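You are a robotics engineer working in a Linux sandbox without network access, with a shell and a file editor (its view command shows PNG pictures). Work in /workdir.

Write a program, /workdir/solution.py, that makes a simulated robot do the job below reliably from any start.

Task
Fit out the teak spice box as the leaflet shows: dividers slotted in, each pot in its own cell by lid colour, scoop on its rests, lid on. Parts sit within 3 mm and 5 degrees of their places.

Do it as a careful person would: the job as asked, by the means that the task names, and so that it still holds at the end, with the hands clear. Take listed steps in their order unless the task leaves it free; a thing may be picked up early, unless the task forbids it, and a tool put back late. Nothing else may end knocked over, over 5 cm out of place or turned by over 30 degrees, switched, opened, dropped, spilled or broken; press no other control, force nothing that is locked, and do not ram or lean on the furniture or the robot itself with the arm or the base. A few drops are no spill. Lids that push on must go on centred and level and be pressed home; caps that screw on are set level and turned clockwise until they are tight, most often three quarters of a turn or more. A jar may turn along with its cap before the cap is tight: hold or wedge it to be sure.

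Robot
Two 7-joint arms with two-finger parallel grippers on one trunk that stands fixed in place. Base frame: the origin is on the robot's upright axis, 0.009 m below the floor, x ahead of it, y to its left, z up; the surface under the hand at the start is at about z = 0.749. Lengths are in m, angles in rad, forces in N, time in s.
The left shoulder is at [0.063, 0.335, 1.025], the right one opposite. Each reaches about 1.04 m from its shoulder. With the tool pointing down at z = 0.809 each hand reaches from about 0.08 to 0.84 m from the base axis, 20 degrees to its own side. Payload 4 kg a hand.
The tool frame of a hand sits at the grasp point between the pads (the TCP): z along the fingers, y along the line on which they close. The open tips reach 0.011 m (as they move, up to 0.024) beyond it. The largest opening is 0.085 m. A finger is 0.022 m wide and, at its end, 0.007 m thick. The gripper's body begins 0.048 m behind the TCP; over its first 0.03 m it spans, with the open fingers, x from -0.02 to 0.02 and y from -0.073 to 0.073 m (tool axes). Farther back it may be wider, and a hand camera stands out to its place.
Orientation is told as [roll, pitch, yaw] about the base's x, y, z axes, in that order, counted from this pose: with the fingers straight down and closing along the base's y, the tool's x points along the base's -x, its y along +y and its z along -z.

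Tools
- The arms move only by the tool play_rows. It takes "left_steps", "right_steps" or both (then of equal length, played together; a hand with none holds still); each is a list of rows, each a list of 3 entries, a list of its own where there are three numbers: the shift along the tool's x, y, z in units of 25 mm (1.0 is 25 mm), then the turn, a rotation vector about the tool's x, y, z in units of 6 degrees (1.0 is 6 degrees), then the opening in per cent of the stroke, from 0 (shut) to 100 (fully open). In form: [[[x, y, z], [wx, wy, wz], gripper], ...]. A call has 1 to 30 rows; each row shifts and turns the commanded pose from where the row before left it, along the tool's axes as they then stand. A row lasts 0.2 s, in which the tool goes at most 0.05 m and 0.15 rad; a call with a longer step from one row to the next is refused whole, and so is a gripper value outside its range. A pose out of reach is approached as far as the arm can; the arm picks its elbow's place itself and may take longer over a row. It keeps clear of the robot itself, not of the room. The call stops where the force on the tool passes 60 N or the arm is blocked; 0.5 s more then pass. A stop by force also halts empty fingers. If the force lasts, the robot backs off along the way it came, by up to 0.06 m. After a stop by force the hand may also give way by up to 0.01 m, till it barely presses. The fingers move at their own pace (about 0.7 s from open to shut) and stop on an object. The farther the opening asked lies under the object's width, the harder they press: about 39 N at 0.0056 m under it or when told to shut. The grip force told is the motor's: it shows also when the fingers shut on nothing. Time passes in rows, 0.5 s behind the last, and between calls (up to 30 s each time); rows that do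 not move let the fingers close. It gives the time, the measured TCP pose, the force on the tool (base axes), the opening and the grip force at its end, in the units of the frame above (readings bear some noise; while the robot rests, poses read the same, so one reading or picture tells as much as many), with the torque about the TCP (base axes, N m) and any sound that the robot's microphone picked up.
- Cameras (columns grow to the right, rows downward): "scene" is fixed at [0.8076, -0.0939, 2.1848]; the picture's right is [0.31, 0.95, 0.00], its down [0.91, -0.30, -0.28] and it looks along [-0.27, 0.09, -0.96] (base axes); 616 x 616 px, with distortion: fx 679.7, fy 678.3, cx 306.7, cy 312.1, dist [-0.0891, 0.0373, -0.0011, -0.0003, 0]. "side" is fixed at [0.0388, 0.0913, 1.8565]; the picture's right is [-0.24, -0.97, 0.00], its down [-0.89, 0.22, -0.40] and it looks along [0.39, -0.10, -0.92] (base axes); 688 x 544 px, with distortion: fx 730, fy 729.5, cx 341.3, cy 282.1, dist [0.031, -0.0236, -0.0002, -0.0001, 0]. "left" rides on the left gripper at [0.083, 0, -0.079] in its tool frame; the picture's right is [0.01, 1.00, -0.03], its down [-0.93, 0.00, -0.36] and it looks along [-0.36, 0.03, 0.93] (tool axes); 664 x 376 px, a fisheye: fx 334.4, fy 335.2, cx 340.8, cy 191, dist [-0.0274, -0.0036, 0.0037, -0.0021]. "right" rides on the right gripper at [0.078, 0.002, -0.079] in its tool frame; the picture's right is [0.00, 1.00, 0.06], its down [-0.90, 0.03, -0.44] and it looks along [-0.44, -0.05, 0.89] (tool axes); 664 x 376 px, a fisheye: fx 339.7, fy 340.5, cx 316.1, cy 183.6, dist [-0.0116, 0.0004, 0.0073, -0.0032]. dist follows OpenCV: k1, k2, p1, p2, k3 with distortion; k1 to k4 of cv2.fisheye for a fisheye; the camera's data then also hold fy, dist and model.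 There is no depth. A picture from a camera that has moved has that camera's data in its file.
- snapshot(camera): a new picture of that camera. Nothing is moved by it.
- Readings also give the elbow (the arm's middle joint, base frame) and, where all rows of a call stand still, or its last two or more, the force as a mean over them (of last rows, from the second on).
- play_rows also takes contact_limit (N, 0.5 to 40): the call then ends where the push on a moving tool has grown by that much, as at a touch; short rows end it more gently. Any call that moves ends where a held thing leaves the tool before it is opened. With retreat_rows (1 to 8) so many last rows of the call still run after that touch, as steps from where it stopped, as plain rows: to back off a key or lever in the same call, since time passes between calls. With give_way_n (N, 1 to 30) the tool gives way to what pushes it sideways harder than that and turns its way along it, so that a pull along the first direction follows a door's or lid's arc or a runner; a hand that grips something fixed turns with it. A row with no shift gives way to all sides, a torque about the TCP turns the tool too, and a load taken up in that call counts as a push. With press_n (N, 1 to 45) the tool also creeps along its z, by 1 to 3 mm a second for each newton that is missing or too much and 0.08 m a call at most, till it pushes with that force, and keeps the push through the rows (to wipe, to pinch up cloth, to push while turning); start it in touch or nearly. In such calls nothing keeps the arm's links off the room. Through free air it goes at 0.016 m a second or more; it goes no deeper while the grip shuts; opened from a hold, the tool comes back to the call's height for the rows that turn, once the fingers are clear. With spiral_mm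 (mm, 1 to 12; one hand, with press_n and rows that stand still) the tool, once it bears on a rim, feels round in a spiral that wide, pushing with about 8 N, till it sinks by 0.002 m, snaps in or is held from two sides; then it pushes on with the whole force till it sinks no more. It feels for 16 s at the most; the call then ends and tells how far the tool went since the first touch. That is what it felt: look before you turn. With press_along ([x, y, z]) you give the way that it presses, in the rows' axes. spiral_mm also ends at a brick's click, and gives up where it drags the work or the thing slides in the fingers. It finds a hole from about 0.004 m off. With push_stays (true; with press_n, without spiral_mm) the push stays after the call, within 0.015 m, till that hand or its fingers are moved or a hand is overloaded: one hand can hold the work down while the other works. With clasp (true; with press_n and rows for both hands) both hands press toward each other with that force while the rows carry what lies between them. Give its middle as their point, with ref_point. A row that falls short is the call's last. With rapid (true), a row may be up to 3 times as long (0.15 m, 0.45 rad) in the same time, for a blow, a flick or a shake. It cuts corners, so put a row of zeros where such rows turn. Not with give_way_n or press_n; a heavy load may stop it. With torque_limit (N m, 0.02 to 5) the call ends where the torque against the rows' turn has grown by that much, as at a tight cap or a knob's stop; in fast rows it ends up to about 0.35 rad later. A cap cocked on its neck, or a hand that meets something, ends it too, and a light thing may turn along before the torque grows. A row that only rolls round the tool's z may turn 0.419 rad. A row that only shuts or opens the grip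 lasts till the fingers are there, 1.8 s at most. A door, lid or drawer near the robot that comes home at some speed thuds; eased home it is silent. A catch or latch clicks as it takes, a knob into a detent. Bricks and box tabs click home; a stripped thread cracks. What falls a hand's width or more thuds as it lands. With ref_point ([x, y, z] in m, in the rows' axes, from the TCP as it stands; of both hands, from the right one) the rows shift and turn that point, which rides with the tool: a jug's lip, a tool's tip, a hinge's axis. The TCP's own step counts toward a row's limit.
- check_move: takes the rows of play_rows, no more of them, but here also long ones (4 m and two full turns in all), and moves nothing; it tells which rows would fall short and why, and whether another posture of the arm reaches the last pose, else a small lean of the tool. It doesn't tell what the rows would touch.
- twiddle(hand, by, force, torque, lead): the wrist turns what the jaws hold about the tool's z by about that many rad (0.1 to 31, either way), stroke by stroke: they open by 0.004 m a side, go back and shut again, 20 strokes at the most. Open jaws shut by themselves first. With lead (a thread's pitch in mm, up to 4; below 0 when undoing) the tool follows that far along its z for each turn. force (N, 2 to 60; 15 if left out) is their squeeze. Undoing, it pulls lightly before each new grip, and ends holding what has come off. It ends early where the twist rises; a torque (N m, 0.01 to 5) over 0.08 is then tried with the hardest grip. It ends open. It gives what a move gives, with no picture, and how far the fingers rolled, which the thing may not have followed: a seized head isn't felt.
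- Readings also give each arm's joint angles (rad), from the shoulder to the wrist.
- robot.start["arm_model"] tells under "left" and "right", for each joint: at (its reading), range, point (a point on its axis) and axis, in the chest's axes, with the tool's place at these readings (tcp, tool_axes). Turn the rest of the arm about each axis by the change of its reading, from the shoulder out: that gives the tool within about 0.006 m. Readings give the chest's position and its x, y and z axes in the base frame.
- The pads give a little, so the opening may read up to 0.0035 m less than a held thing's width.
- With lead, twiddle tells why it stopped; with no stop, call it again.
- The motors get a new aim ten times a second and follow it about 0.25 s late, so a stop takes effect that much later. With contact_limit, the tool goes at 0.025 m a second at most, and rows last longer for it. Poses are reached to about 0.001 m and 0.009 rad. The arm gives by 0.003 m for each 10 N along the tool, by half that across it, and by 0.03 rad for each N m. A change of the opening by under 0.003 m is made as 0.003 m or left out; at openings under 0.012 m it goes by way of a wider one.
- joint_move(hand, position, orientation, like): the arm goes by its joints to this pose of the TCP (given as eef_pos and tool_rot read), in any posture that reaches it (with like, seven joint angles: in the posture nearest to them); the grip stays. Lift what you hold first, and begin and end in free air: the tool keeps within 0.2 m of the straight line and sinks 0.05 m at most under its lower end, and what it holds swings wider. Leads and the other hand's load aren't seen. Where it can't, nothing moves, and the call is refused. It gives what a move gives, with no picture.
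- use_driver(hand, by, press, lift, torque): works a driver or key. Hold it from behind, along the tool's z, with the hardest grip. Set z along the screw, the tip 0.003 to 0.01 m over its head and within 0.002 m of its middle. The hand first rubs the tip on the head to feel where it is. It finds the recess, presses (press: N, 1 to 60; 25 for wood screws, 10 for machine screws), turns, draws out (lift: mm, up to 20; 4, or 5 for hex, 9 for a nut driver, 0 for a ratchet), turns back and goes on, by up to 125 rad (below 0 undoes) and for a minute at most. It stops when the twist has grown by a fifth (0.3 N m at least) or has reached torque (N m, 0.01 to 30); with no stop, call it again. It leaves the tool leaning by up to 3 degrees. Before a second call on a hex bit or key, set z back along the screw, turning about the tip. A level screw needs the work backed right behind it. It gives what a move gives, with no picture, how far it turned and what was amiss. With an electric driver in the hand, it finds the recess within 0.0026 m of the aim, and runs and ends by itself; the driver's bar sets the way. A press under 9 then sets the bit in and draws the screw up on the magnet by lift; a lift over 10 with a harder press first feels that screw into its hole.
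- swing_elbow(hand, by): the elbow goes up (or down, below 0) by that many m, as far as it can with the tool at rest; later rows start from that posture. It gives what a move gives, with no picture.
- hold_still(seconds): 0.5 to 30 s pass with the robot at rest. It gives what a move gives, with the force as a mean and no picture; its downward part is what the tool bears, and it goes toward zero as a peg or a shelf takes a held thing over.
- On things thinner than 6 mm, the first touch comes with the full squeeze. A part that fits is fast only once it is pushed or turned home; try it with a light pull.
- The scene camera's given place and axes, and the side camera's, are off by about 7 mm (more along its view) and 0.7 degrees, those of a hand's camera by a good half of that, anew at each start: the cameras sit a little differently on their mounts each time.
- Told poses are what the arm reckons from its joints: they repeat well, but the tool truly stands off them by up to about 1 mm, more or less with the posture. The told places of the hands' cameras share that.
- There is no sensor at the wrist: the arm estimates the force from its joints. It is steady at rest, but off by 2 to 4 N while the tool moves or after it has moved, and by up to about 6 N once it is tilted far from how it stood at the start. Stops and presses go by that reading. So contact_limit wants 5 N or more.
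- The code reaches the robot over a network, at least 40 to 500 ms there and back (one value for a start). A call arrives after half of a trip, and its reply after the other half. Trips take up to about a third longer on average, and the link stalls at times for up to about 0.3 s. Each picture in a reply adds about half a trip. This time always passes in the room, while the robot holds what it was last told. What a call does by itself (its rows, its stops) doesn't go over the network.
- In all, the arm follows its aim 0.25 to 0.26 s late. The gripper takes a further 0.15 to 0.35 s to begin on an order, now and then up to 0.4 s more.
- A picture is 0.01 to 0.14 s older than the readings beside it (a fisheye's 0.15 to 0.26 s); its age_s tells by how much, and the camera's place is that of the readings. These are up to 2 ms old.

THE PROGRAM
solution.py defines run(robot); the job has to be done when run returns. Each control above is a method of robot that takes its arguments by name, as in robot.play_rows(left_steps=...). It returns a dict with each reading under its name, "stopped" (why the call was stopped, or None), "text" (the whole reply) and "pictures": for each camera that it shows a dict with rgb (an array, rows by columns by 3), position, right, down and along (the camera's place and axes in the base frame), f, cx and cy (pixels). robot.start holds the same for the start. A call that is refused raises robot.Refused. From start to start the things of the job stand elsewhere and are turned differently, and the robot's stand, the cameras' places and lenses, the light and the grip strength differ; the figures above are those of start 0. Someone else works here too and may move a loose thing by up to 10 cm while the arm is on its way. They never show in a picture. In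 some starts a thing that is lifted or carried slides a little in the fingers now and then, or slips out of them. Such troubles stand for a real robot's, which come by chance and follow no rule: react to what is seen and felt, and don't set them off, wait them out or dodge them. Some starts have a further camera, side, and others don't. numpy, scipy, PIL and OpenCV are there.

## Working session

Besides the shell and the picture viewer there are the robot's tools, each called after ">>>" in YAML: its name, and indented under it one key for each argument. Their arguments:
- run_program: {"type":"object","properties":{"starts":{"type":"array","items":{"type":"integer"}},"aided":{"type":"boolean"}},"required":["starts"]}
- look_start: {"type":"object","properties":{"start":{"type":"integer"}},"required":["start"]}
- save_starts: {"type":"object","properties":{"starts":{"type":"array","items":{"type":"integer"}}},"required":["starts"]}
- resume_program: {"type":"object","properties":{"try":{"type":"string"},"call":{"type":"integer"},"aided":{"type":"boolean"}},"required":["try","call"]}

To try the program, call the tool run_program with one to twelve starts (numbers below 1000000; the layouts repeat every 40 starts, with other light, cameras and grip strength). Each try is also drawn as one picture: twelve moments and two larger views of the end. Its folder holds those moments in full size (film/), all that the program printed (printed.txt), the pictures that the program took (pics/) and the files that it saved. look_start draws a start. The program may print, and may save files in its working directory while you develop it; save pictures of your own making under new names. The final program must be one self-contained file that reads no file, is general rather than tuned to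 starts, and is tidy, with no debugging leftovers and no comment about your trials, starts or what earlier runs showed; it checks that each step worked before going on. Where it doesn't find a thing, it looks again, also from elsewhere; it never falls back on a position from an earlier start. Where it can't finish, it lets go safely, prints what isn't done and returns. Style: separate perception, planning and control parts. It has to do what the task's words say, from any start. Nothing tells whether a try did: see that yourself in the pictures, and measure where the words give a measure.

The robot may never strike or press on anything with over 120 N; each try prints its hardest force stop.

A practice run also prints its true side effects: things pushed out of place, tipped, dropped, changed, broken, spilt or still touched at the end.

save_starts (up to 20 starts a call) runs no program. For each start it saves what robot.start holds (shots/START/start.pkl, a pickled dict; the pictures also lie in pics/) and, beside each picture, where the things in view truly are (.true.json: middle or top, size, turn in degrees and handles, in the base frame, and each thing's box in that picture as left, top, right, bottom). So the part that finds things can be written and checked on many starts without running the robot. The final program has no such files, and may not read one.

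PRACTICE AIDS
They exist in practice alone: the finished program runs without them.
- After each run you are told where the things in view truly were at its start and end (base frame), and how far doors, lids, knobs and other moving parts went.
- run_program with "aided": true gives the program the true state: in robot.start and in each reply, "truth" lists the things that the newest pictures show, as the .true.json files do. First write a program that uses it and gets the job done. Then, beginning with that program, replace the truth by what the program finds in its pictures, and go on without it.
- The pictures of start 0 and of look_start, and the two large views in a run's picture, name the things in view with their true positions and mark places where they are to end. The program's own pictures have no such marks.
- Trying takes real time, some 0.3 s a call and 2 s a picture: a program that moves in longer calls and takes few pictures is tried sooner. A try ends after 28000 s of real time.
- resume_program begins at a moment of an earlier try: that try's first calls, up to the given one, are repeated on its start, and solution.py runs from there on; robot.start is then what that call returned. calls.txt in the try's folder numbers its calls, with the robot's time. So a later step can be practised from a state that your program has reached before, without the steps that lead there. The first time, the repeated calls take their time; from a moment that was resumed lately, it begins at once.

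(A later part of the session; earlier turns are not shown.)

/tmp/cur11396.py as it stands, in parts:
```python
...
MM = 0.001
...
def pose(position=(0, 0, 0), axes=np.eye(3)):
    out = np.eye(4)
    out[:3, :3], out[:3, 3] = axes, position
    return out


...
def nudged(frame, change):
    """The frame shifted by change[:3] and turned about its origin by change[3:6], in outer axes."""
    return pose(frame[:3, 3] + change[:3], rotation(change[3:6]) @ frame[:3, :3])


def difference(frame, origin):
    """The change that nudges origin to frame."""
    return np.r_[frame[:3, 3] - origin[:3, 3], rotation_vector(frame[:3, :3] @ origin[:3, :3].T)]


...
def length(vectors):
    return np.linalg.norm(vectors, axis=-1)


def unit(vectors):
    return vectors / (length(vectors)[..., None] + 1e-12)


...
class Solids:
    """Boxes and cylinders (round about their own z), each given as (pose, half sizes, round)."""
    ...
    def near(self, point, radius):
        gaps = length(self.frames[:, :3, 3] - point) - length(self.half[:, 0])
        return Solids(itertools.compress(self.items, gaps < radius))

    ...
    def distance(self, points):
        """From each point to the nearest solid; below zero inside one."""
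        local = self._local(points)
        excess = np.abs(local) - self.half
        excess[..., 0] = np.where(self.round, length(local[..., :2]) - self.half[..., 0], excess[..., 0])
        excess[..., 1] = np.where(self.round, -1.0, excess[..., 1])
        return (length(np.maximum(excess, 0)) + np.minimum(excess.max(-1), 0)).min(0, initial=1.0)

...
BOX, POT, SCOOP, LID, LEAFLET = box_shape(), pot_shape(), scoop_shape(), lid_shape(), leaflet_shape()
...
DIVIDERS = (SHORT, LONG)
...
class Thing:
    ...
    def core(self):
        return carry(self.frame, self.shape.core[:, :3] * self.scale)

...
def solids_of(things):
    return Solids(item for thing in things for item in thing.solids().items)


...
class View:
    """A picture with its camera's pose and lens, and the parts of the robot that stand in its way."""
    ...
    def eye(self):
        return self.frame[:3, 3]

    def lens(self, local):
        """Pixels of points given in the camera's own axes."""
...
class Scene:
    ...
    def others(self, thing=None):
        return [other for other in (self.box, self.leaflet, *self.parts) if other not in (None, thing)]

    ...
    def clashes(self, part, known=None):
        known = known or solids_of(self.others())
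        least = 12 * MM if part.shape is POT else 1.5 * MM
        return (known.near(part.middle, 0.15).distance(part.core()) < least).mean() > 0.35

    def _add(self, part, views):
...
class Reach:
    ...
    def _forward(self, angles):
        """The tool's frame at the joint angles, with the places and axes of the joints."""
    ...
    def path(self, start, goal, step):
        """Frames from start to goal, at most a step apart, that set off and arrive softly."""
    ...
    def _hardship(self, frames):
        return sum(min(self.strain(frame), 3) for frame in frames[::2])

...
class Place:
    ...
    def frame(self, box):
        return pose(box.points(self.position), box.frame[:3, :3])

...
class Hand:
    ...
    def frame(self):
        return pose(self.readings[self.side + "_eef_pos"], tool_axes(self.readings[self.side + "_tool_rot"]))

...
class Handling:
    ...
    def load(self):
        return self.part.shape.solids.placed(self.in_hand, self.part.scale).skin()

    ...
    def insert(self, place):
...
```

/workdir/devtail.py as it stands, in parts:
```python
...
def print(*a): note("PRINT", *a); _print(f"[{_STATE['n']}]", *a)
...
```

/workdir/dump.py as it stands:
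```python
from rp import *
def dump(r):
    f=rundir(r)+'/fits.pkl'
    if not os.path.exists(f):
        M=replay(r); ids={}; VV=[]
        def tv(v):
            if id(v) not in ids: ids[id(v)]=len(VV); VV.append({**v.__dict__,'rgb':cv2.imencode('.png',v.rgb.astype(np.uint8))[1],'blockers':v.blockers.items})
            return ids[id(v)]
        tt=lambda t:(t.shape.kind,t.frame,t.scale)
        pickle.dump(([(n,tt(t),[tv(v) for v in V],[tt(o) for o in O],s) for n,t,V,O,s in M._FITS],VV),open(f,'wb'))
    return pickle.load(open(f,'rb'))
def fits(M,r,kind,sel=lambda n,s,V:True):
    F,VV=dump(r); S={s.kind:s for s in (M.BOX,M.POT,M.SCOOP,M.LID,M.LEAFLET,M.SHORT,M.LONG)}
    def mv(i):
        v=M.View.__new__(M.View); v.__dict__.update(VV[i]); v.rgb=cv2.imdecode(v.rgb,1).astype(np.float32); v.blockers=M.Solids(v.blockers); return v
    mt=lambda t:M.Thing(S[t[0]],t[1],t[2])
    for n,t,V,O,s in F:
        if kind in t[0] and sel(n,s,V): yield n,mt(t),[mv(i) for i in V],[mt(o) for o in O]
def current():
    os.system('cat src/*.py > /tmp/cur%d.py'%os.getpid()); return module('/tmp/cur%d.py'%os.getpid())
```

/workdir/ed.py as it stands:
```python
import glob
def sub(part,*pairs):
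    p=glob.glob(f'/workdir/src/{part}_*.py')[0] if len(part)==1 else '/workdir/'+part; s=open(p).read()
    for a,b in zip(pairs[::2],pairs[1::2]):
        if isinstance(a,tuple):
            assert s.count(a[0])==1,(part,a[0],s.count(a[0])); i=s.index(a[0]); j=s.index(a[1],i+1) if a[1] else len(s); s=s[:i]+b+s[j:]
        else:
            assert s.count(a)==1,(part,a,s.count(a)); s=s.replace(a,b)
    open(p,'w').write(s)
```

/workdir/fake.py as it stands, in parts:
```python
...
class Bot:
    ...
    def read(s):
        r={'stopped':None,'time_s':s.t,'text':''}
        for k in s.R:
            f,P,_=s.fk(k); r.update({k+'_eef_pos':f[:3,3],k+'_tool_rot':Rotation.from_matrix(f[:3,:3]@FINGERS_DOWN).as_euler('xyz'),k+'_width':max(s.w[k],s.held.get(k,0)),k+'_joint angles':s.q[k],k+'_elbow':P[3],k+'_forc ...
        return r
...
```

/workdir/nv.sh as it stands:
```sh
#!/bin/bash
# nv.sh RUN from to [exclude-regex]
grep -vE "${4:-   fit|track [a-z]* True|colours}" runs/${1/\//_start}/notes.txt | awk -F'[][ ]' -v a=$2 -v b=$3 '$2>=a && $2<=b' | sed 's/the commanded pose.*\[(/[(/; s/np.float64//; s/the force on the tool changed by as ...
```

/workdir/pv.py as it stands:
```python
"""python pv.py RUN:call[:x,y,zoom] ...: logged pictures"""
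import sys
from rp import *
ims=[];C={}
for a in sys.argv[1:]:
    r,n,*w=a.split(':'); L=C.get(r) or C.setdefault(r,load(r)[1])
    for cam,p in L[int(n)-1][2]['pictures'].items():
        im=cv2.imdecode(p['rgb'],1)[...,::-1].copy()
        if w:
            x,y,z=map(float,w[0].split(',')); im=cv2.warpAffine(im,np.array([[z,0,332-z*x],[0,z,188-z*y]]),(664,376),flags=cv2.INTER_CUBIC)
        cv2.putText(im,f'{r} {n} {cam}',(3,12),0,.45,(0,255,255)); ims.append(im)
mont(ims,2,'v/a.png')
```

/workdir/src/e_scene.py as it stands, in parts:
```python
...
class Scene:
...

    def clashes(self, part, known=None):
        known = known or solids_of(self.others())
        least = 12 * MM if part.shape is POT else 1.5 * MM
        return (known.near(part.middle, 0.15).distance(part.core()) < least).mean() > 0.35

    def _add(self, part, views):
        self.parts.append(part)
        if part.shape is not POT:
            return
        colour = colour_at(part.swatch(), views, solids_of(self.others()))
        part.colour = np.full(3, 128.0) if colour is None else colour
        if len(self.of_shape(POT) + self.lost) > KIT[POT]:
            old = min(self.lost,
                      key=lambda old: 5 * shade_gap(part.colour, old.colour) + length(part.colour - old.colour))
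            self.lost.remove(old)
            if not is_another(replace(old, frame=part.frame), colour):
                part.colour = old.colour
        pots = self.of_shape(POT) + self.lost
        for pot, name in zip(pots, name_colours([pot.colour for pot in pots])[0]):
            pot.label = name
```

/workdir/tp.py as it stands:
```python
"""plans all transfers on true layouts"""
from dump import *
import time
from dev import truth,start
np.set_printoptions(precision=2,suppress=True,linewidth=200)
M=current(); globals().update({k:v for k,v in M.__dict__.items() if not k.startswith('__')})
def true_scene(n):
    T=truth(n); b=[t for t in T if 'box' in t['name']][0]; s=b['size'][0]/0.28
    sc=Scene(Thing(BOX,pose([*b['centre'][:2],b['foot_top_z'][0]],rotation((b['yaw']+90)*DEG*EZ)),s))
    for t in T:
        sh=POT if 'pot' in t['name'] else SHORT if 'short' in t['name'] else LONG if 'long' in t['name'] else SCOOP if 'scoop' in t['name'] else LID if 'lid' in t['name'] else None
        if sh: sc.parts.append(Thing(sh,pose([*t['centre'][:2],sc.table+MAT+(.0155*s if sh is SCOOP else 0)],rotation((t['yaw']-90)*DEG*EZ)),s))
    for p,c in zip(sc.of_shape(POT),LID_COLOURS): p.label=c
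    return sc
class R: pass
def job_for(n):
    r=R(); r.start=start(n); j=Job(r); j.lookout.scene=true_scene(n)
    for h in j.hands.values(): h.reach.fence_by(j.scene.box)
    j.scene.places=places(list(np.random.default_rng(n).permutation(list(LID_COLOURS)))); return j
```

```bash
cd /workdir && python - <<'E'
from ed import sub
sub('f','''        if even > 4 and self._hardship(frames) > 1:
''','''        is_long = length(change[:2]) > 0.15 or length(change[3:]) > 0.5
        if is_long and self._hardship(frames) > 1:
''','''        frames = [self._forward(first + share * (last - first))[0] for share in shares]
''','''        errors = [difference(end, self._forward(joints)[0]) for end, joints in ((start, first), (goal, last))]
        frames = [nudged(self._forward(first + share * (last - first))[0], np.dot((1 - share, share), errors))
                  for share in shares]
''')
E
./nv.sh 026/194 48 76 "   fit|colours|track |lead|survey|inspect|lose|=====|add pot" | cut -c1-150;  grep "add short" runs/026_start194/notes.txt | head -3 | cut -c1-150; python pv.py 026/194:50
```

```text
[50 152s] take cost 0.36: right cost 0.35 gap 12.0 yaw -267 tilt 0 hold [ 0. 0. 37.1] -> right cost 0.01 gap 6.0 yaw -172 tilt 0 hold [ 0. 0. 37.1] 
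[53 161s] STOP stopped in row 11 (right hand): contact; [('right', [-0.8, 1.3, 0.5])]
[56 166s] PRINT right short divider: the fingers met something on their way down
[74 235s] add short divider 0.78 ((0.76), 185, 0.0) [ 392.1 -328.2 765.8] lean 0.2 x [1. 0.06 0. ] z [-0. -0. 1.] None
[74 235s] RESULT right short divider None
[38 104s] add short divider 0.82 (np.float64(0.8), 231, 0.0) [ 438.9 -323.8  765.8] lean 0.1 x [ 1.    0.05 -0.  ] z [ 0. -0.  1.]  None
[38 104s] add short divider 0.80 (np.float64(0.78), 237, 0.0) [ 361.6 -328.   767.1] lean 18.5 x [ 0.95  0.05 -0.32] z [0.32 0.01 0.95]  None
[38 104s] add short divider 0.80 (np.float64(0.78), 247, 0.0) [ 366.2 -327.7  766.1] lean 0.5 x [ 1.    0.05 -0.  ] z [ 0.   -0.01  1.  ]  None
```

View /workdir/v/a.png

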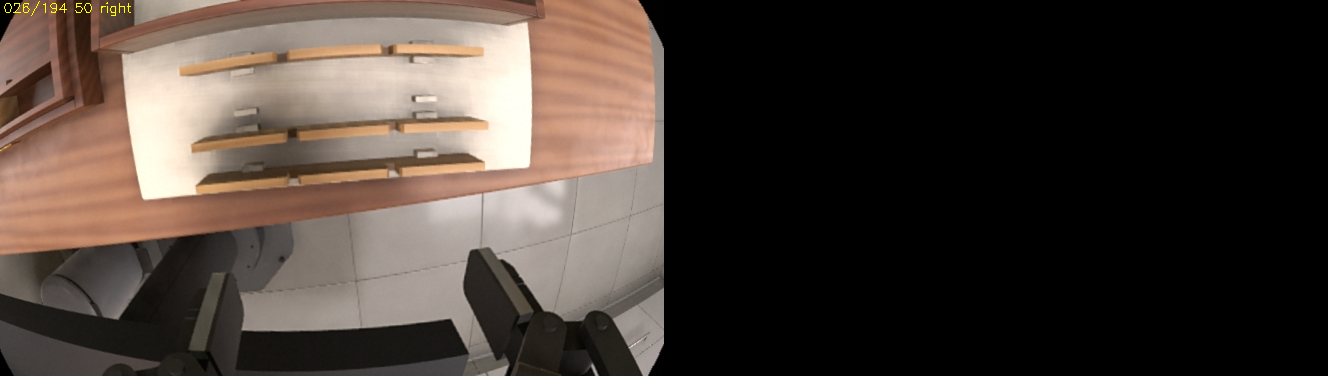

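```bash
cd /workdir && python - <<'E'
from ed import sub
sub('e',('    def clashes(self','    def _add(self'),'''    def clashes(self, part, known=None):
        """Whether the part would lie within the things that are known."""
        known = (known or solids_of(self.others())).near(part.middle, 0.15)
        least = 12 * MM if part.shape is POT else 1.5 * MM
        return any((known.distance(part.core() + up * MM * part.frame[:3, 2]) < least).mean() > 0.35
                   for up in ((-9, 0, 9) if part.shape in DIVIDERS else (0,)))

''')
E
cat > tri.py <<'E'
from dump import *
from scipy.optimize import least_squares
M=current(); np.set_printoptions(precision=3,suppress=True)
def views(run,calls):
    L=load(run)[1]; out={}
    for n in calls:
        cam,p=list(L[n-1][2]['pictures'].items())[0]; out[n]=M.View({**p,'rgb':cv2.imdecode(p['rgb'],1)},cam,M.Solids(),M.pose())
    return out
def ray(v,px):
    r=least_squares(lambda a:v.lens(np.r_[a,1])-px,[0,0]).x; return v.frame[:3,:3]@M.unit(np.r_[r,1])
E
python - <<'E'
import sys; sys.path.insert(0,'/workdir')
from tri import *
V=views('026/175',(383,385,387,390))
for n,v in V.items(): print(n,v.eye)
for name,obs in (('sill lower front',((383,(280,285)),(385,(870-664,135)),(387,(340,436-376)),(390,(1099-664,520-376)))),('sill top front',((383,(275,298)),(385,(862-664,135)),(390,(1110-664,520-376)))),('table edge',((383,(330,250)),(385,(888-664,190)),(390,(1088-664,575-376))))):
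    A=[];b=[]
    for n,px in obs:
        d=ray(V[n],px); nn=M.unit(np.array([d[2],-d[1]])); A.append(nn); b.append(nn@V[n].eye[1:])
    x=np.linalg.lstsq(np.array(A),np.array(b),rcond=None)[0]; print(name,x,np.array(A)@x-b)
E
```

```text
383 [0.537 0.444 1.124]
385 [0.63  0.547 1.127]
387 [0.511 0.603 1.138]
390 [0.421 0.557 1.128]
sill lower front [0.649 0.846] [-0.     0.003  0.    -0.003]
sill top front [0.65  0.865] [-0.     0.001 -0.001]
table edge [0.662 0.736] [-0.002  0.008 -0.006]
```

```bash
cd /workdir && wc -l src/*.py && cat mk.sh && cat devtail.py && ./mk.sh && python -c "import ast;ast.parse(open('solution.py').read())" && ls runs | tail -8
```

```text
   148 src/a_geometry.py
   238 src/b_shapes.py
    66 src/c_view.py
   213 src/d_fit.py
   349 src/e_scene.py
   225 src/f_reach.py
   345 src/g_plan.py
   142 src/h_hand.py
   169 src/i_look.py
   392 src/j_job.py
  2287 total
#!/bin/sh
cd /workdir; cat src/*.py devtail.py > solution.py
[ -n "$1" ] && echo "$1" >> solution.py
python -m py_compile solution.py && wc -l solution.py


# ---- development only
import pickle, time, traceback
_run, _LOG, _OUT, _STATE = run, [], [], {"n": 0, "t": 0}
np.set_printoptions(precision=2, suppress=True, linewidth=200)
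def note(*a): _OUT.append(f"[{_STATE['n']} {_STATE['t']:.0f}s] " + " ".join(str(x) for x in a))
_print = print
def print(*a): note("PRINT", *a); _print(f"[{_STATE['n']}]", *a)
def _d(a, b): return difference(a, b) / np.r_[[MM] * 3, [DEG] * 3]
class _Rec:
    def __init__(self, robot): self.robot, self.start, self.Refused = robot, robot.start, robot.Refused
    def __getattr__(self, name):
        def call(**kw):
            _STATE["n"] += 1
            try: r = getattr(self.robot, name)(**kw)
            except self.Refused as e:
                _LOG.append((name, kw, str(e))); note("REFUSED", name, e); raise
            c = dict(r); c["pictures"] = {k: {**p, "rgb": cv2.imencode(".png", np.asarray(p["rgb"]))[1]} for k, p in (r.get("pictures") or {}).items()} if not _STATE.get("replay") else {}
            _LOG.append((name, kw, c)); _STATE["t"] = r.get("time_s", _STATE["t"])
            if r.get("stopped"): note("STOP", r["stopped"][:150], [(s, r[s + "_force"]) for s in ("left", "right") if s + "_steps" in kw])
            if "left_elbow" in r: _STATE["elbow"] = max(_STATE.get("elbow", (0, 0)), (r["left_elbow"][1] * (_STATE["n"] > 6), _STATE["n"]))
            for l in r.get("text", "").split("\n"):
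                if any(w in l for w in ("leant", "out of reach", "sound", "heard", "thud")): note("TEXT", l[:150])
            return r
        return call
def _wrap(owner, name, after):
    f = getattr(owner, name) if not isinstance(owner, dict) else owner[name]
    def g(*a, **k):
        pre = after(*a, **k); next(pre); r = None
        try:
            r = f(*a, **k); return r
        finally:
            try: pre.send(r)
            except StopIteration: pass
    if isinstance(owner, dict): owner[name] = g
    else: setattr(owner, name, g)
_FITS = []
def _a(things, views, plays, others=(), reach=12):
    f0 = things[0].frame; m = yield
    _STATE["fit"] = f"{things[0].shape.kind} sup {m.support(things[0]):.2f} " + " ".join(f"{m.support(things[0], v):.2f}/{len(m.found(things[0], v))}" for v in views)
    _FITS.append((_STATE["n"], replace(things[0]), views, [replace(o) for o in others], m.support(things[0]))) if _STATE.get("keep") else None
    if _STATE.get("loud"): note("   fit", _STATE["fit"], "moved", _d(things[0].frame, f0))
_wrap(globals(), "fit", _a)
def _a(box, views):
    r = yield
    note("calibrate", box.frame[:3, 3] / MM, round(heading(box.frame[:3, 0]) / DEG, 2), round(box.scale, 4), _STATE["fit"], r and {k: _d(v, pose()) for k, v in r.items()})
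_wrap(globals(), "calibrate", _a)
def _a(colours):
    r = yield
    if len(colours) == 12: note("colours", *r[0], round(r[1]))
_wrap(globals(), "name_colours", _a)
def _a(self, views):
    r = yield
    note("leaflet", r, _STATE["fit"])
_wrap(Scene, "find_leaflet", _a)
def _a(self, thing, views, *a):
    f0 = thing.frame; r = yield
    note("track", thing.label, r, _STATE["fit"], "moved", _d(thing.frame, f0))
_wrap(Scene, "track", _a)
def _a(self, part, *a):
    r = yield
    part.merit = r[0]
_wrap(Scene, "_examine", _a)
def _desc(part): return f"{part.shape.kind} {getattr(part, 'merit', 0):.2f} {getattr(part, 'info', '')} {np.round(part.middle / MM, 1)} lean {lean(part.frame) / DEG:.1f} x {part.frame[:3, 0]} z {part.frame[:3, 2]}"
def _a(self, part, views):
    yield
    note("add", _desc(part), part.label, part.colour)
_wrap(Scene, "_add", _a)
def _a(self, part):
    note("lose", part.shape.kind, part.label); yield
_wrap(Scene, "lose", _a)
def _a(self, *a):
    r = yield
    for part in r: note("lead", _desc(part))
_wrap(Scene, "leads", _a)
def _a(self, *a):
    r = yield
    note("seek_box", r, self.box.frame[:3, 3] / MM)
_wrap(Scene, "seek_box", _a)
def _a(self, centre, *a):
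    note("survey", centre, "cpu", round(time.process_time())); yield
_wrap(Lookout, "survey", _a)
def _a(self, point, shape, *a):
    note("inspect", point, shape.kind); yield
_wrap(Lookout, "inspect", _a)
def _a(self, *a, **k):
    _STATE["loud"] = 1; yield
    _STATE["loud"] = 0
_wrap(Handling, "find_box", _a); _wrap(Handling, "find_in_hand", _a)
def _a(self):
    t = self.transfer
    def tell(st):
        yaw, slant = self.lookout.hands[st.side].reach.split(st.frame)
        return f"{st.side} cost {st.cost:.2f} gap {st.gap / MM} yaw {yaw / DEG:.0f} tilt {length(slant) / DEG:.0f} hold {st.hold.frame[:3, 3] / MM}"
    note(f"take cost {t.cost:.2f}:", tell(t.take), "->", tell(t.put), "" if t.meeting is None else f"MEETING {t.meeting[:3, 3]}")
    yield
_wrap(Handling, "take", _a)
def _a(self, stance):
    yield
    note("  width", round(self.hand.width / MM, 1), "of", round(self.width / MM, 1), "err", _d(self.hand.frame, stance.frame), "force", self.hand.readings[self.hand.side + "_force"])
_wrap(Handling, "note_grasp", _a)
def _a(self, place):
    yield
    note("  inserted", _d(self.hand.frame, self.seat(place)), "force", self.hand.readings[self.hand.side + "_force"], "width", round(self.hand.width / MM, 1))
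_wrap(Handling, "insert", _a)
def _a(self, *goals, **k):
    r = yield
    e = separation(self.frame, goals[-1])
    if not r and (e[0] > 0.0045 or e[1] > 0.02): note("  SHORT", self.side, _d(self.frame, goals[-1]), goals[-1][:3, 3], np.array(self.readings[self.side + "_joint angles"]))
_wrap(Hand, "move", _a)
def _a(self, place):
    note("=====", place.title); yield
    p = self.scene.part_at(place)
    note("  RESULT", place.title, p and _d(p.frame, nearest_twin(place.frame(self.scene.box), p)))
    if _STATE.get("until") == place.title and p or _STATE["n"] > _STATE.get("most", 1400): raise Mishap("dev stop")
_wrap(Job, "attempt", _a)
def run(robot):
    t0, c0 = time.time(), time.process_time()
    try: _run(_Rec(robot))
    except Exception: print(traceback.format_exc()[-900:])
    if not _STATE.get("replay"):
        if "truth" in robot.start:
            for c in robot.start["pictures"]:
                if c in ("scene", "side"): _Rec(robot).snapshot(camera=c)
        print("real", round(time.time() - t0), "cpu", round(time.process_time() - c0), "elbow", _STATE.get("elbow"))
        pickle.dump((dict(robot.start), _LOG), open("log.pkl", "wb")); open("notes.txt", "w").write("\n".join(_OUT) + "\n")
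def _a(self, place, shift, turn, aside):
    r0 = self.misfit(place)[1]; r = yield
    note(f"TURN roll {r0 / DEG:.1f} by {-turn / DEG:.1f} shift {shift / MM:.1f} aside {aside / MM:.1f}", r)
_wrap(Handling, "turn_back", _a)
def _a(self):
    if self.scene and self.scene.places and self.scene.part_at(self.scene.places[-1]) and self.scene.of_shape(SCOOP) and not _STATE.get("replay"):
        sc = self.scene; p = replace(sc.of_shape(SCOOP)[0]); f = sc.places[-2].frame(sc.box); before = _d(inverse(f) @ p.frame, pose())
        views = self.lookout.look_round(p.points((0, -50, 0)), [(0.24, yaw, 0) for yaw in (90, -90)]); keep = sc.parts
        sc.parts = [q for q in keep if q.shape is not SCOOP]; ok = [sc.track(p, views, (1.5, 1.5, 1.0)) for _ in range(2)]; sc.parts = keep
        note("FINAL scoop", ok, before, _d(inverse(f) @ p.frame, pose()))
    yield
_wrap(Job, "finish", _a)
2426 solution.py
026_start193
026_start194
026_start195
026_start196
027_start193
028_start193
029_start180
030_start180
```

```bash
cd /workdir && cat src/i_look.py src/j_job.py
```

```text
# ======================================================================================
# Control: looking
# ======================================================================================

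# Looks as (distance, yaw, pitch); those at a mat also tell how far ahead of its middle they aim.
CALIBRATION_LOOKS = ((0.31, 125, -15), (0.21, 85, 20), (0.36, 30, 30), (0.22, -15, 0), (0.30, -65, -10))
LEAFLET_LOOKS = (("right", 0.34, -150, -20), ("right", 0.38, -120, -10), ("left", 0.36, 110, -10))
MAT_LOOKS = ((-0.03, 0.35, -45, 15), (0.05, 0.35, 0, 12), (-0.11, 0.35, 15, 20), (-0.02, 0.35, 70, 14))
WIDE_LOOKS = ((0.38, -120, 4), (0.38, -40, 4), (0.38, 40, 4), (0.38, 120, 4))
CLOSE_RANGE = {POT: 0.21, SHORT: 0.21, LONG: 0.23, SCOOP: 0.21, LID: 0.32}
MATS = {"right": (LID, SHORT), "left": (POT, LONG, SCOOP)}
SEARCH_AREAS = ((-0.03, 0), (-0.05, 0.3), (-0.05, -0.3), (0.05, 0.56), (0.3, 0.42), (0.05, -0.56), (0.3, -0.42))


class Mishap(Exception):
    """A step did not go as planned."""


class Lookout:
    """Takes the pictures, and keeps the scene up to date from them."""

    def __init__(self, robot, hands):
        self.robot, self.hands, self.scene = robot, hands, None
        self.variety = itertools.cycle((0, 22, -22))

    def snap(self, hand):
        picture = self.robot.snapshot(camera=hand.side)["pictures"][hand.side]
        blockers = hand.fingers() + hand.partner.fingers() + hand.partner.arm()
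        return View(picture, hand.side, blockers, hand.correction)

    @staticmethod
    def aim(hand, target, distance, yaw, pitch):
        """The frame for a look. The yaw (degrees) tells how far the camera stands from ahead toward its arm's side."""
        axes = pointing_down((hand.sign * yaw - 180) * DEG, pitch * DEG)
        return looking(hand.reach, hand.mount, target, distance, axes, hand.obstacles)

    def look(self, hand, *aim):
        hand.go_empty(self.aim(hand, *aim))
        return self.snap(hand)

    def look_round(self, target, looks, hand=None, turn=0):
        """Views from several sides, their yaws counted from the arm's own bearing."""
        hand = hand or self.hands["left" if target[1] > self.scene.box.middle[1] - 0.05 else "right"]
        hand.partner.park()
        turn += hand.sign * hand.reach.bearing(target) / DEG
        return [self.look(hand, target, distance, turn + yaw, pitch) for distance, yaw, pitch in looks]

    def look_closely(self, hand, part, yaw):
        """A look before a grasp with that yaw. A long part is seen broadside instead, so that both its ends show."""
        if part.shape in (SHORT, LONG, SCOOP):
            easiest = hand.reach.bearing(part.middle) - math.pi
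            yaw = easiest + math.remainder(heading(part.frame[:3, 1]) + math.pi / 2 - easiest, math.pi)
        return self.look(hand, part.middle, CLOSE_RANGE[part.shape], hand.sign * (yaw / DEG + 180), 8)

    def watch(self, worker, frame, load):
        """Stands the other hand where it sees the load that the worker holds at that frame."""
        hand, skeleton = worker.partner, worker.reach.skeleton(frame)
        if worker.is_gripping:
            skeleton = np.vstack([skeleton, worker.skeleton()])
        post = watch_post(hand.reach, hand.mount, hand.frame, load, frame, skeleton, solids_of(self.scene.others()))
        if not hand.is_at(post, 0.03):
            hand.go_empty(post)

    def warn_hands(self):
        """Tells the hands what they have to keep above and clear of."""
        for hand in self.hands.values():
            hand.level, hand.obstacles = self.scene.free_level(), self.scene.tall_things()

    def beside_box(self, ahead, left):
        return self.scene.box.middle + [ahead, left, 0.02]

    def get_bearings(self):
        """Finds the box and calibrates both cameras on it."""
        middle = np.array([0.55, 0.0, TABLE_GUESS + 0.03])
        for attempt in range(3):
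            posts = {hand: self.aim(hand, middle + [0.04 * attempt, 0.13 * hand.sign, 0], 0.45, 60, 12)
                     for hand in self.hands.values()}
            for hand, post in posts.items():
                hand.unwind(post)
                hand.grip(STROKE)
            views = [self.snap(hand) for hand in posts]
            box = find_box(views, middle, 0.42)
            if box is None:
                continue
            self.scene = Scene(box)
            self.warn_hands()
            for hand in reversed(posts):
                hand.reach.fence_by(box)
                views += self.look_round(self.beside_box(0, 0), CALIBRATION_LOOKS, hand)
            corrections = calibrate(box, views)
            if corrections:
                for side, correction in corrections.items():
                    self.hands[side].correction = correction
                self.scene.find_leaflet(views)
                return
        raise Mishap("the box was not found")

    def read_leaflet(self):
        for side, *aim in LEAFLET_LOOKS:
            hand, leaflet = self.hands[side], self.scene.leaflet
            self.warn_hands()
            hand.partner.park()
            target = leaflet.points((130, -30, 0)) if leaflet else self.beside_box(0.25, 0) + 0.09 * EZ
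            view = self.look(hand, target, *aim)
            colours = self.scene.find_leaflet([view]) and self.scene.read_leaflet(view)
            if colours:
                return colours
        raise Mishap("the leaflet could not be read")

    def survey_mats(self):
        scene = self.scene
        centres = {side: self.beside_box(-0.05, 0.31 * hand.sign) for side, hand in self.hands.items()}
        for side, shapes in MATS.items():
            hand = self.hands[side]
            self.warn_hands()
            hand.partner.park()
            views = [self.look(hand, centres[side] + ahead * EX, *aim) for ahead, *aim in MAT_LOOKS]
            scene.review(views, centres[side], 0.22)
            scene.seek(shapes, Chart(views, centres[side], (0.33, 0.3), 1.5 * MM), LAID_OUT)
        for side, shapes in MATS.items():
            if scene.missing().keys() & shapes:
                self.survey(centres[side], 0)
        scene.homes = [replace(part) for part in scene.parts]

    def inspect(self, point, shape, turn=0):
        """Looks closely from three sides at a spot where a missing part of the shape may lie."""
        views = self.look_round(point, [(CLOSE_RANGE[shape] + 0.025, yaw, 0) for yaw in (110, 0, -110)], turn=turn)
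        half = length(shape.core[:, :3]).max() + (0.12 if shape is LID else 0.06)
        self.scene.review(views, point, 0.1)
        self.scene.seek([shape], Chart(views, point, half, 2 * MM), FALLEN)
        self.warn_hands()

    def survey(self, centre, turn, hints=()):
        """Looks over an area and follows up what may be a missing part. Tells whether the box was seen."""
        scene, centre = self.scene, np.r_[centre[:2], self.scene.table + 0.03]
        views = self.look_round(centre, WIDE_LOOKS, turn=turn)
        box_seen = scene.review(views, centre, 0.24)
        chart = Chart(views, centre, 0.3, 3 * MM)
        for shape in scene.missing():
            leads = scene.leads(shape, chart) + [hint for hint in hints if hint.shape is shape]
            for lead in spread_out(leads, 0.05):
                if shape in scene.missing():
                    self.inspect(lead.middle, shape, turn)
        return box_seen

    def search(self, place, gone):
        """Surveys round a part that has gone, then the whole table until there is a part for the place."""
        scene, turn = self.scene, next(self.variety)
        if gone and self.survey(gone.middle, turn, [gone]) and not scene.missing():
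            return
        for area in SEARCH_AREAS:
            self.survey(self.beside_box(*area), turn)
            if scene.part_at(place) or any(map(place.suits, scene.loose())):
                return

    def check_pots(self):
        """Looks whether every pot is still in its cell."""
        views = self.look_round(self.beside_box(0, 0), WIDE_LOOKS[1:3])
        if not self.scene.review(views, self.scene.box.middle, 0.0):
            raise Mishap("the box is not seen where it was")
        for pot in self.scene.of_shape(POT):
            frame = pot.frame
            if self.scene.track(pot, views) is False:
                self.scene.lose(pot)
            pot.frame = frame
        if POT in self.scene.missing():
            raise Mishap("a pot is not seen in its cell")


# ======================================================================================
# Control: the job
# ======================================================================================

class Handling:
    """Carries out one transfer of a part."""

    PROOF = 0.035       # the gain in support by which a part has to show that it slid in the fingers

    def __init__(self, lookout, transfer):
        self.lookout, self.scene, self.transfer, self.part = lookout, lookout.scene, transfer, transfer.part
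        self.stance = transfer.take
        self.refuge = transfer.take.frame       # where the hand sets the part down if it cannot go on
        self.in_hand = self.grasped = inverse(self.stance.hold.frame)
        self.proof = self.PROOF if lean(self.part.frame) < 4 * DEG and transfer.meeting is None else 0.0

    @property
    def hand(self):
        return self.lookout.hands[self.stance.side]

    @property
    def width(self):
        return self.stance.hold.width

    def check_hold(self, stopped=None):
        self.part.frame = self.hand.frame @ self.in_hand
        if not self.hand.holds(self.width):
            raise Mishap("it is not between the fingers")
        if stopped:
            raise Mishap(stopped)

    def check_arrival(self, hand, goal):
        if not hand.is_at(goal):
            raise Mishap("the hand does not get there")

    def note_grasp(self, stance):
        """The fingers have closed at about that stance, and have centred the part between them."""
        self.stance = stance
        offset = inverse(self.hand.frame) @ stance.frame
        offset[1, 3] = 0
        self.in_hand = self.grasped = offset @ inverse(stance.hold.frame)
        self.check_hold()

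    def go_over(self):
        hand, over = self.hand, backed_off(self.stance.frame, 0.035)
        hand.opening = self.width + 2 * self.stance.gap
        if not hand.fly(raised(over, 0.035)):
            hand.move(over, step=0.02, rest=1)
        self.check_arrival(hand, over)

    def take(self):
        hand, stance = self.hand, self.stance
        self.go_over()
        if hand.move(stance.frame, step=0.004, contact_limit=7) and not hand.is_at(stance.frame, 3 * MM):
            self.scene.bumps += Solids(hand.fingers().items[::3])
            raise Mishap("the fingers met something on their way down")
        hand.squeeze(self.width)
        self.note_grasp(stance)
        self.check_hold(hand.move(raised(hand.frame, 0.012), step=0.004))
        self.scene.bumps = Solids()

    def load(self):
        return self.part.shape.solids.placed(self.in_hand, self.part.scale).skin()

    def carry(self, goal):
        self.check_hold(self.hand.fly(goal, self.load(), step=0.03))

    def hand_over(self):
        """Passes the part to the other hand in the air."""
        giver, taker, hold = self.hand, self.hand.partner, self.transfer.put.hold
        back = pose(-HANDOVER_RUN * EZ)
        giving, taking = self.transfer.meeting @ inverse(self.in_hand), self.transfer.meeting @ hold.frame
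        self.carry(giving @ back)
        taker.go_empty(taking @ back)
        taker.grip(hold.width + 2 * HANDOVER_GAP)
        self.check_hold(giver.move(giving @ back, giving, step=0.02, rest=1))
        self.check_arrival(giver, giving)
        self.find_in_hand([self.lookout.snap(hand) for hand in (giver, taker)], 0.0)
        taking = self.part.frame @ hold.frame
        if not taker.move(taking @ back, taking @ pose(-0.045 * EZ), step=0.02, rest=1):
            taker.move(taking, step=0.004, contact_limit=10)
        if taker.is_at(taking, 4 * MM):
            taker.squeeze(hold.width)
        passed = taker.holds(hold.width)
        leaver, keeper = (giver, taker) if passed else (taker, giver)
        leaver.grip((self.width if passed else hold.width) + 2 * HANDOVER_GAP)
        if passed:
            self.note_grasp(replace(self.transfer.put, frame=taking))
            self.refuge = refuge_for(self.scene, self.transfer, taker.reach)
        for hand in (leaver, keeper):
            hand.move(hand.frame @ back, step=0.015)
        leaver.park()
        self.check_hold(None if passed else "the other hand did not get hold of it")

    def find_box(self, views):
        """Fits the box, and lets the watching camera give way to the one on the working hand."""
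        scene, watching = self.scene, views[1]
        told, grid = watching.frame, self.part.shape not in DIVIDERS
        blockers = [other for other in scene.others(scene.box) if not (grid and other.shape in DIVIDERS)]
        for wide in (1, 4):
            box = scene.box_with_dividers() if grid else replace(scene.box)
            plays = [Play([box], (1.5 * wide, 1.5 * wide, 0.7), (0.05, 0.05, 0.4 * wide)), Play([watching], 0.7, 0.1)]
            if fit([box], views, plays, blockers, 10 + 5 * wide).support(box) > SURE[BOX]:
                scene.move_box(box.frame, self.part)
                return True
            watching.frame = told
        return False

    def find_in_hand(self, views, proof):
        hand, part, found = self.hand, self.part, []
        pads = inverse(self.grasped) @ pose((tip_reach(self.width) - 0.008) * EZ)
        for doubt, shift, turn, reach in ((0, 0.8, 0.4, 10), (proof, 2.5, 2.5, 20), (proof + 0.01, 9, 10, 44)):
            trial = replace(part, frame=hand.frame @ self.grasped)
            plays = [Play([trial], (shift, 0.4, shift), (0.5, turn, 0.4), pivot=pads)]
            if part.shape is SCOOP:
                plays.append(Play([trial], 0, (0, 2 + turn, 0)))
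            found.append((fit([trial], views, plays, self.scene.others(part), reach).support(trial) - doubt, trial))
        best = max(found, key=lambda item: item[0])
        if best[0] < 0.8 * SURE[part.shape]:
            raise Mishap("it is not seen between the fingers")
        part.frame, self.in_hand = best[1].frame, inverse(hand.frame) @ best[1].frame
        if best is not found[0]:
            self.grasped = self.in_hand

    def measure(self, proof):
        """Sees where the box is and how the part lies in the fingers."""
        hand = self.hand
        if not hand.partner.faces(self.part.middle):
            self.lookout.watch(hand, hand.frame, self.part)
        views = [self.lookout.snap(hand.partner), self.lookout.snap(hand)][::-1]
        self.check_hold()
        if not self.find_box(views) and not self.scene.seek_box(views, self.part):
            raise Mishap("the box is not seen where it was")
        self.find_in_hand(views, proof)

    def seat(self, place):
        """The tool's frame with the part in its place."""
        return nearest_twin(place.frame(self.scene.box), self.part) @ inverse(self.in_hand)

    def line_up(self, place, proof):
        hand, height = self.hand, place.hover(self.part.scale)
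        for _ in range(4):
            goal = raised(self.seat(place), height)
            self.check_hold(hand.move(goal, step=0.02, rest=1))
            self.check_arrival(hand, goal)
            self.measure(proof)
            shift, turn = separation(hand.frame, raised(self.seat(place), height))
            if shift < 3 * MM and turn < 2 * DEG:
                return

    def sinking(self, frame, gap=0.0):
        """How far the finger tips would have to rise from the tool's frame to be clear of the box's rim."""
        tips = carry(frame, finger_skin(self.width + 2 * gap))[:, 2].min()
        return self.scene.box.points(RIM * EZ)[2] + 0.3 * MM - tips

    def insert(self, place):
        hand, entry = self.hand, place.entry * self.part.scale * MM + 0.004
        if place.shape in (SCOOP, LID):     # these are lined up lower than the tops of the pots
            self.measure(self.proof)
        for attempt, aside in enumerate((0 * EX, 0 * EX, EX, -EX, EY, -EY)):
            self.line_up(place, 0.0 if attempt == 1 else self.proof)
            seat = pose(1.5 * MM * self.scene.box.frame[:3, :3] @ aside) @ self.seat(place)
            heights = np.arange(self.sinking(seat) if place.drop else -2 * MM, entry, 2 * MM)[::-1]
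            self.check_hold(hand.move(at_height(seat, hand.frame[2, 3] - 0.002)))
            if not hand.move(raised(seat, entry), step=0.005, contact_limit=8):
                hand.play([raised(seat, height) for height in heights], contact_limit=8)
            self.check_hold()
            height = (hand.frame - seat)[2, 3]
            if height < 10 * MM if self.part.shape is POT else height < place.drop + 3.5 * MM and self.is_home(place):
                return
        raise Mishap("it does not go in")

    def is_home(self, place):
        self.measure(self.PROOF)
        home = replace(self.part, frame=nearest_twin(place.frame(self.scene.box), self.part))
        return length(self.part.core() - home.core()).max() < place.drop + 2.5 * MM

    def press_home(self):
        self.hand.play([self.hand.frame] * 8, press_n=20, press_along=(-self.hand.frame[2, :3]).tolist())

    def set_down(self, frame):
        """Lowers the part at the tool's frame until it touches."""
        if not self.hand.move(raised(frame, 0.025), step=0.02, rest=1):
            self.hand.move(raised(frame, -3 * MM), step=0.002, contact_limit=7)
        self.part.frame = self.hand.frame @ self.in_hand

    def let_go(self, gap):
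        self.hand.grip(max(self.width + 2 * gap, 0.0125))
        over = backed_off(self.hand.frame, 0.03)
        self.hand.move(over, step=0.01)
        self.hand.move(raised(over, 0.04), rest=1)

    def look_back(self):
        """Sees how the part lies now that it is free."""
        views = [self.lookout.snap(hand) for hand in (self.hand.partner, self.hand)]
        if not all(self.scene.track(self.part, views, (1.5, 1.5, 1.0)) for _ in range(2)):
            raise Mishap("it is not seen in its place")

    def misfit(self, place):
        """How far the scoop is shifted along its rests, and how far it is rolled."""
        return difference(inverse(place.frame(self.scene.box)) @ self.part.frame, pose())[1::3]

    def turn_back(self, place, shift, turn, aside):
        """Slides and turns the scoop a little, with finger tips that stand on the box's rim and just reach its handle.

        It is let go in touch with its rests, as it would spin in dropping. Tells whether the tips kept hold of it."""
        hand, home, gap = self.hand, place.frame(self.scene.box), 2.5 * MM
        now = home @ pose(shift * EY)
        start = now @ turned(turn / 2 * EY) @ raised(self.stance.hold.frame, place.drop)
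        hand.opening = self.width + 2 * gap
        hand.move(raised(start, 0.006), step=0.02, rest=1)
        hand.move(raised(start, -0.012), step=0.002, contact_limit=6)
        if -MM < self.sinking(hand.frame, gap) < 3 * MM:
            hand.squeeze(self.width)
        if hand.holds(self.width):
            end = home @ pose(aside * EX) @ turned(-turn * EY) @ inverse(now) @ hand.frame
            hand.move(raised(end, 0.003), rest=1)
            hand.move(raised(end, -0.01), step=0.002, contact_limit=6)
        held = hand.holds(self.width)
        self.let_go(gap)
        return held

    def set_right(self, place):
        """Turns a scoop that lies rolled on its rests upright, step by step.

        Let go beside the middle of their notches, it rolls on. So what a turn misses corrects the aim of the next."""
        self.go_over()
        aside, most = 0.0, 11 * DEG
        for _ in range(20):
            if self.scene.is_on_rests(self.part) and not self.scene.part_at(place):
                shift, roll = self.misfit(place)
                turn = np.clip(roll, -most, most)
                held = self.turn_back(place, shift, turn, aside)
                self.look_back()
                missed = math.remainder(self.misfit(place)[1] - roll + turn, 2 * math.pi)
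                if held:
                    aside = np.clip(aside + missed * self.width / 6, -1.3 * MM, 1.3 * MM)
                else:
                    most *= 0.8

    def break_off(self):
        """Ends the transfer safely: a part that is still held is set down."""
        if self.hand.holds(self.width):
            self.hand.fly(self.refuge, self.load(), step=0.03)
            self.part.frame = self.hand.frame @ self.in_hand
        if self.hand.holds(self.width):
            self.set_down(self.refuge)
        self.let_go(self.stance.gap)

    def deliver(self, place):
        """Brings the part into the place; without one, to the spare place that the transfer names."""
        try:
            self.take()
            if self.transfer.meeting is not None:
                self.hand_over()
            self.carry(self.transfer.put.frame)
            if place:
                self.insert(place)
            else:
                self.set_down(self.transfer.put.frame)
        except Mishap:
            self.break_off()
            raise
        if place and place.shape is LID:
            self.press_home()
        self.let_go(self.transfer.put.gap)
        if place:
            if place.drop:
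                self.part.frame = nearest_twin(place.frame(self.scene.box), self.part)
            self.look_back()


class Job:
    ATTEMPTS = 9

    def __init__(self, robot):
        readings = dict(robot.start)
        self.hands = {side: Hand(robot, side, readings) for side in ("right", "left")}
        self.hands["left"].partner, self.hands["right"].partner = self.hands.values()
        self.lookout = Lookout(robot, self.hands)
        self.attempts = collections.Counter()
        self.focus = None       # the part that is being dealt with

    @property
    def scene(self):
        return self.lookout.scene

    def work(self):
        self.lookout.get_bearings()
        self.scene.places = places(self.lookout.read_leaflet())
        self.lookout.survey_mats()
        while self.pending():
            self.attempt(self.next_place())

    def pending(self):
        """The places still to be filled. A scoop that stays rolled on its rests does not hold up the lid for ever."""
        resting = any(map(self.scene.is_on_rests, self.scene.parts))
        return [place for place in self.scene.empty_places()
                if not (place.shape is SCOOP and resting and self.attempts[place] > 3)]

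    def next_place(self):
        """A place of the first step that is not complete. One that gave trouble waits for the others."""
        pending = self.pending()
        step = [place for place in pending if place.shape is pending[0].shape]
        place = min(step, key=lambda one: self.attempts[one] // 3)
        if self.attempts[place] >= self.ATTEMPTS:
            raise Mishap(f"the {place.title} could not be fitted")
        return place

    def attempt(self, place):
        self.focus = None
        self.attempts[place] += 1 if parts_for(self.scene, place) else 3
        try:
            self.fill(place)
        except Mishap as mishap:
            print(f"{place.title}: {mishap}")
            if self.focus in self.scene.parts:
                self.scene.lose(self.focus)
            self.lookout.search(place, self.focus)

    def fill(self, place):
        self.lookout.warn_hands()
        if place.shape is SCOOP and self.attempts[place] == 1:
            self.lookout.check_pots()
            self.inspect_scoop()
        transfer, goal = self.prepare(place)
        handling = Handling(self.lookout, transfer)
        if goal and self.scene.is_on_rests(transfer.part):
            handling.set_right(goal)
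        else:
            handling.deliver(goal)
        if goal and not self.scene.part_at(goal) and not self.scene.is_on_rests(transfer.part):
            raise Mishap("it does not sit in its place")

    def inspect_scoop(self):
        """How far the scoop is rolled on its round handle shows only from close by."""
        for self.focus in self.scene.of_shape(SCOOP):
            self.scene.lose(self.focus)
            self.lookout.inspect(self.focus.middle, SCOOP)

    def plan(self, place, parts):
        """A transfer of one of the parts and its goal: the place, or None where it has to be set aside first."""
        if not parts:
            raise Mishap("it was not found")
        self.focus, reaches = parts[0], {side: hand.reach for side, hand in self.hands.items()}
        seats = twins(raised(place.frame(self.scene.box), place.drop), place.shape)
        planner = plan_touch if self.scene.is_on_rests(parts[0]) else plan_transfer
        transfer = place.suits(parts[0]) and planner(self.scene, reaches, parts, seats)
        if transfer:
            return transfer, place
        for goals in spare_places(self.scene, parts[0]):
            transfer = plan_transfer(self.scene, reaches, parts[:1], goals)
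            if transfer:
                return transfer, None
        self.scene.bumps = Solids()
        raise Mishap("there is no way to take it")

    def prepare(self, place):
        """Chooses a part for the place, and plans its transfer from a fresh close look."""
        transfer, goal = self.plan(place, parts_for(self.scene, place))
        hand, self.focus = self.hands[transfer.take.side], transfer.part
        if goal and transfer.meeting is None:
            over = raised(transfer.put.frame, place.hover(self.focus.scale))
            self.lookout.watch(hand, over, replace(self.focus, frame=over @ inverse(transfer.put.hold.frame)))
        else:
            hand.partner.park()
        view = self.lookout.look_closely(hand, self.focus, hand.reach.split(transfer.take.frame)[0])
        if not self.scene.track(self.focus, [view]):
            raise Mishap("it is no longer where it was")
        return self.plan(place, [self.focus])

    def finish(self):
        if self.scene:
            for hand in self.hands.values():
                hand.park()
        if not self.scene or not self.scene.places:
            print("not done: everything")
        elif self.scene.empty_places():
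            print("not done: " + ", ".join(place.title for place in self.scene.empty_places()))
        else:
            print("the spice box is fitted out")


def run(robot):
    job = Job(robot)
    try:
        job.work()
    except Mishap as mishap:
        print(mishap)
    job.finish()
```

```bash
cd /workdir && (timeout 500 python fake.py 37 38 2>&1 | tail -30)
```

```text
37 [0.46 0.02] t1290 jm4 cpu90 start:gap119@3 pot9:leafletl17@250
38 [ 0.53 -0.  ] t804 jm3 cpu35 
```

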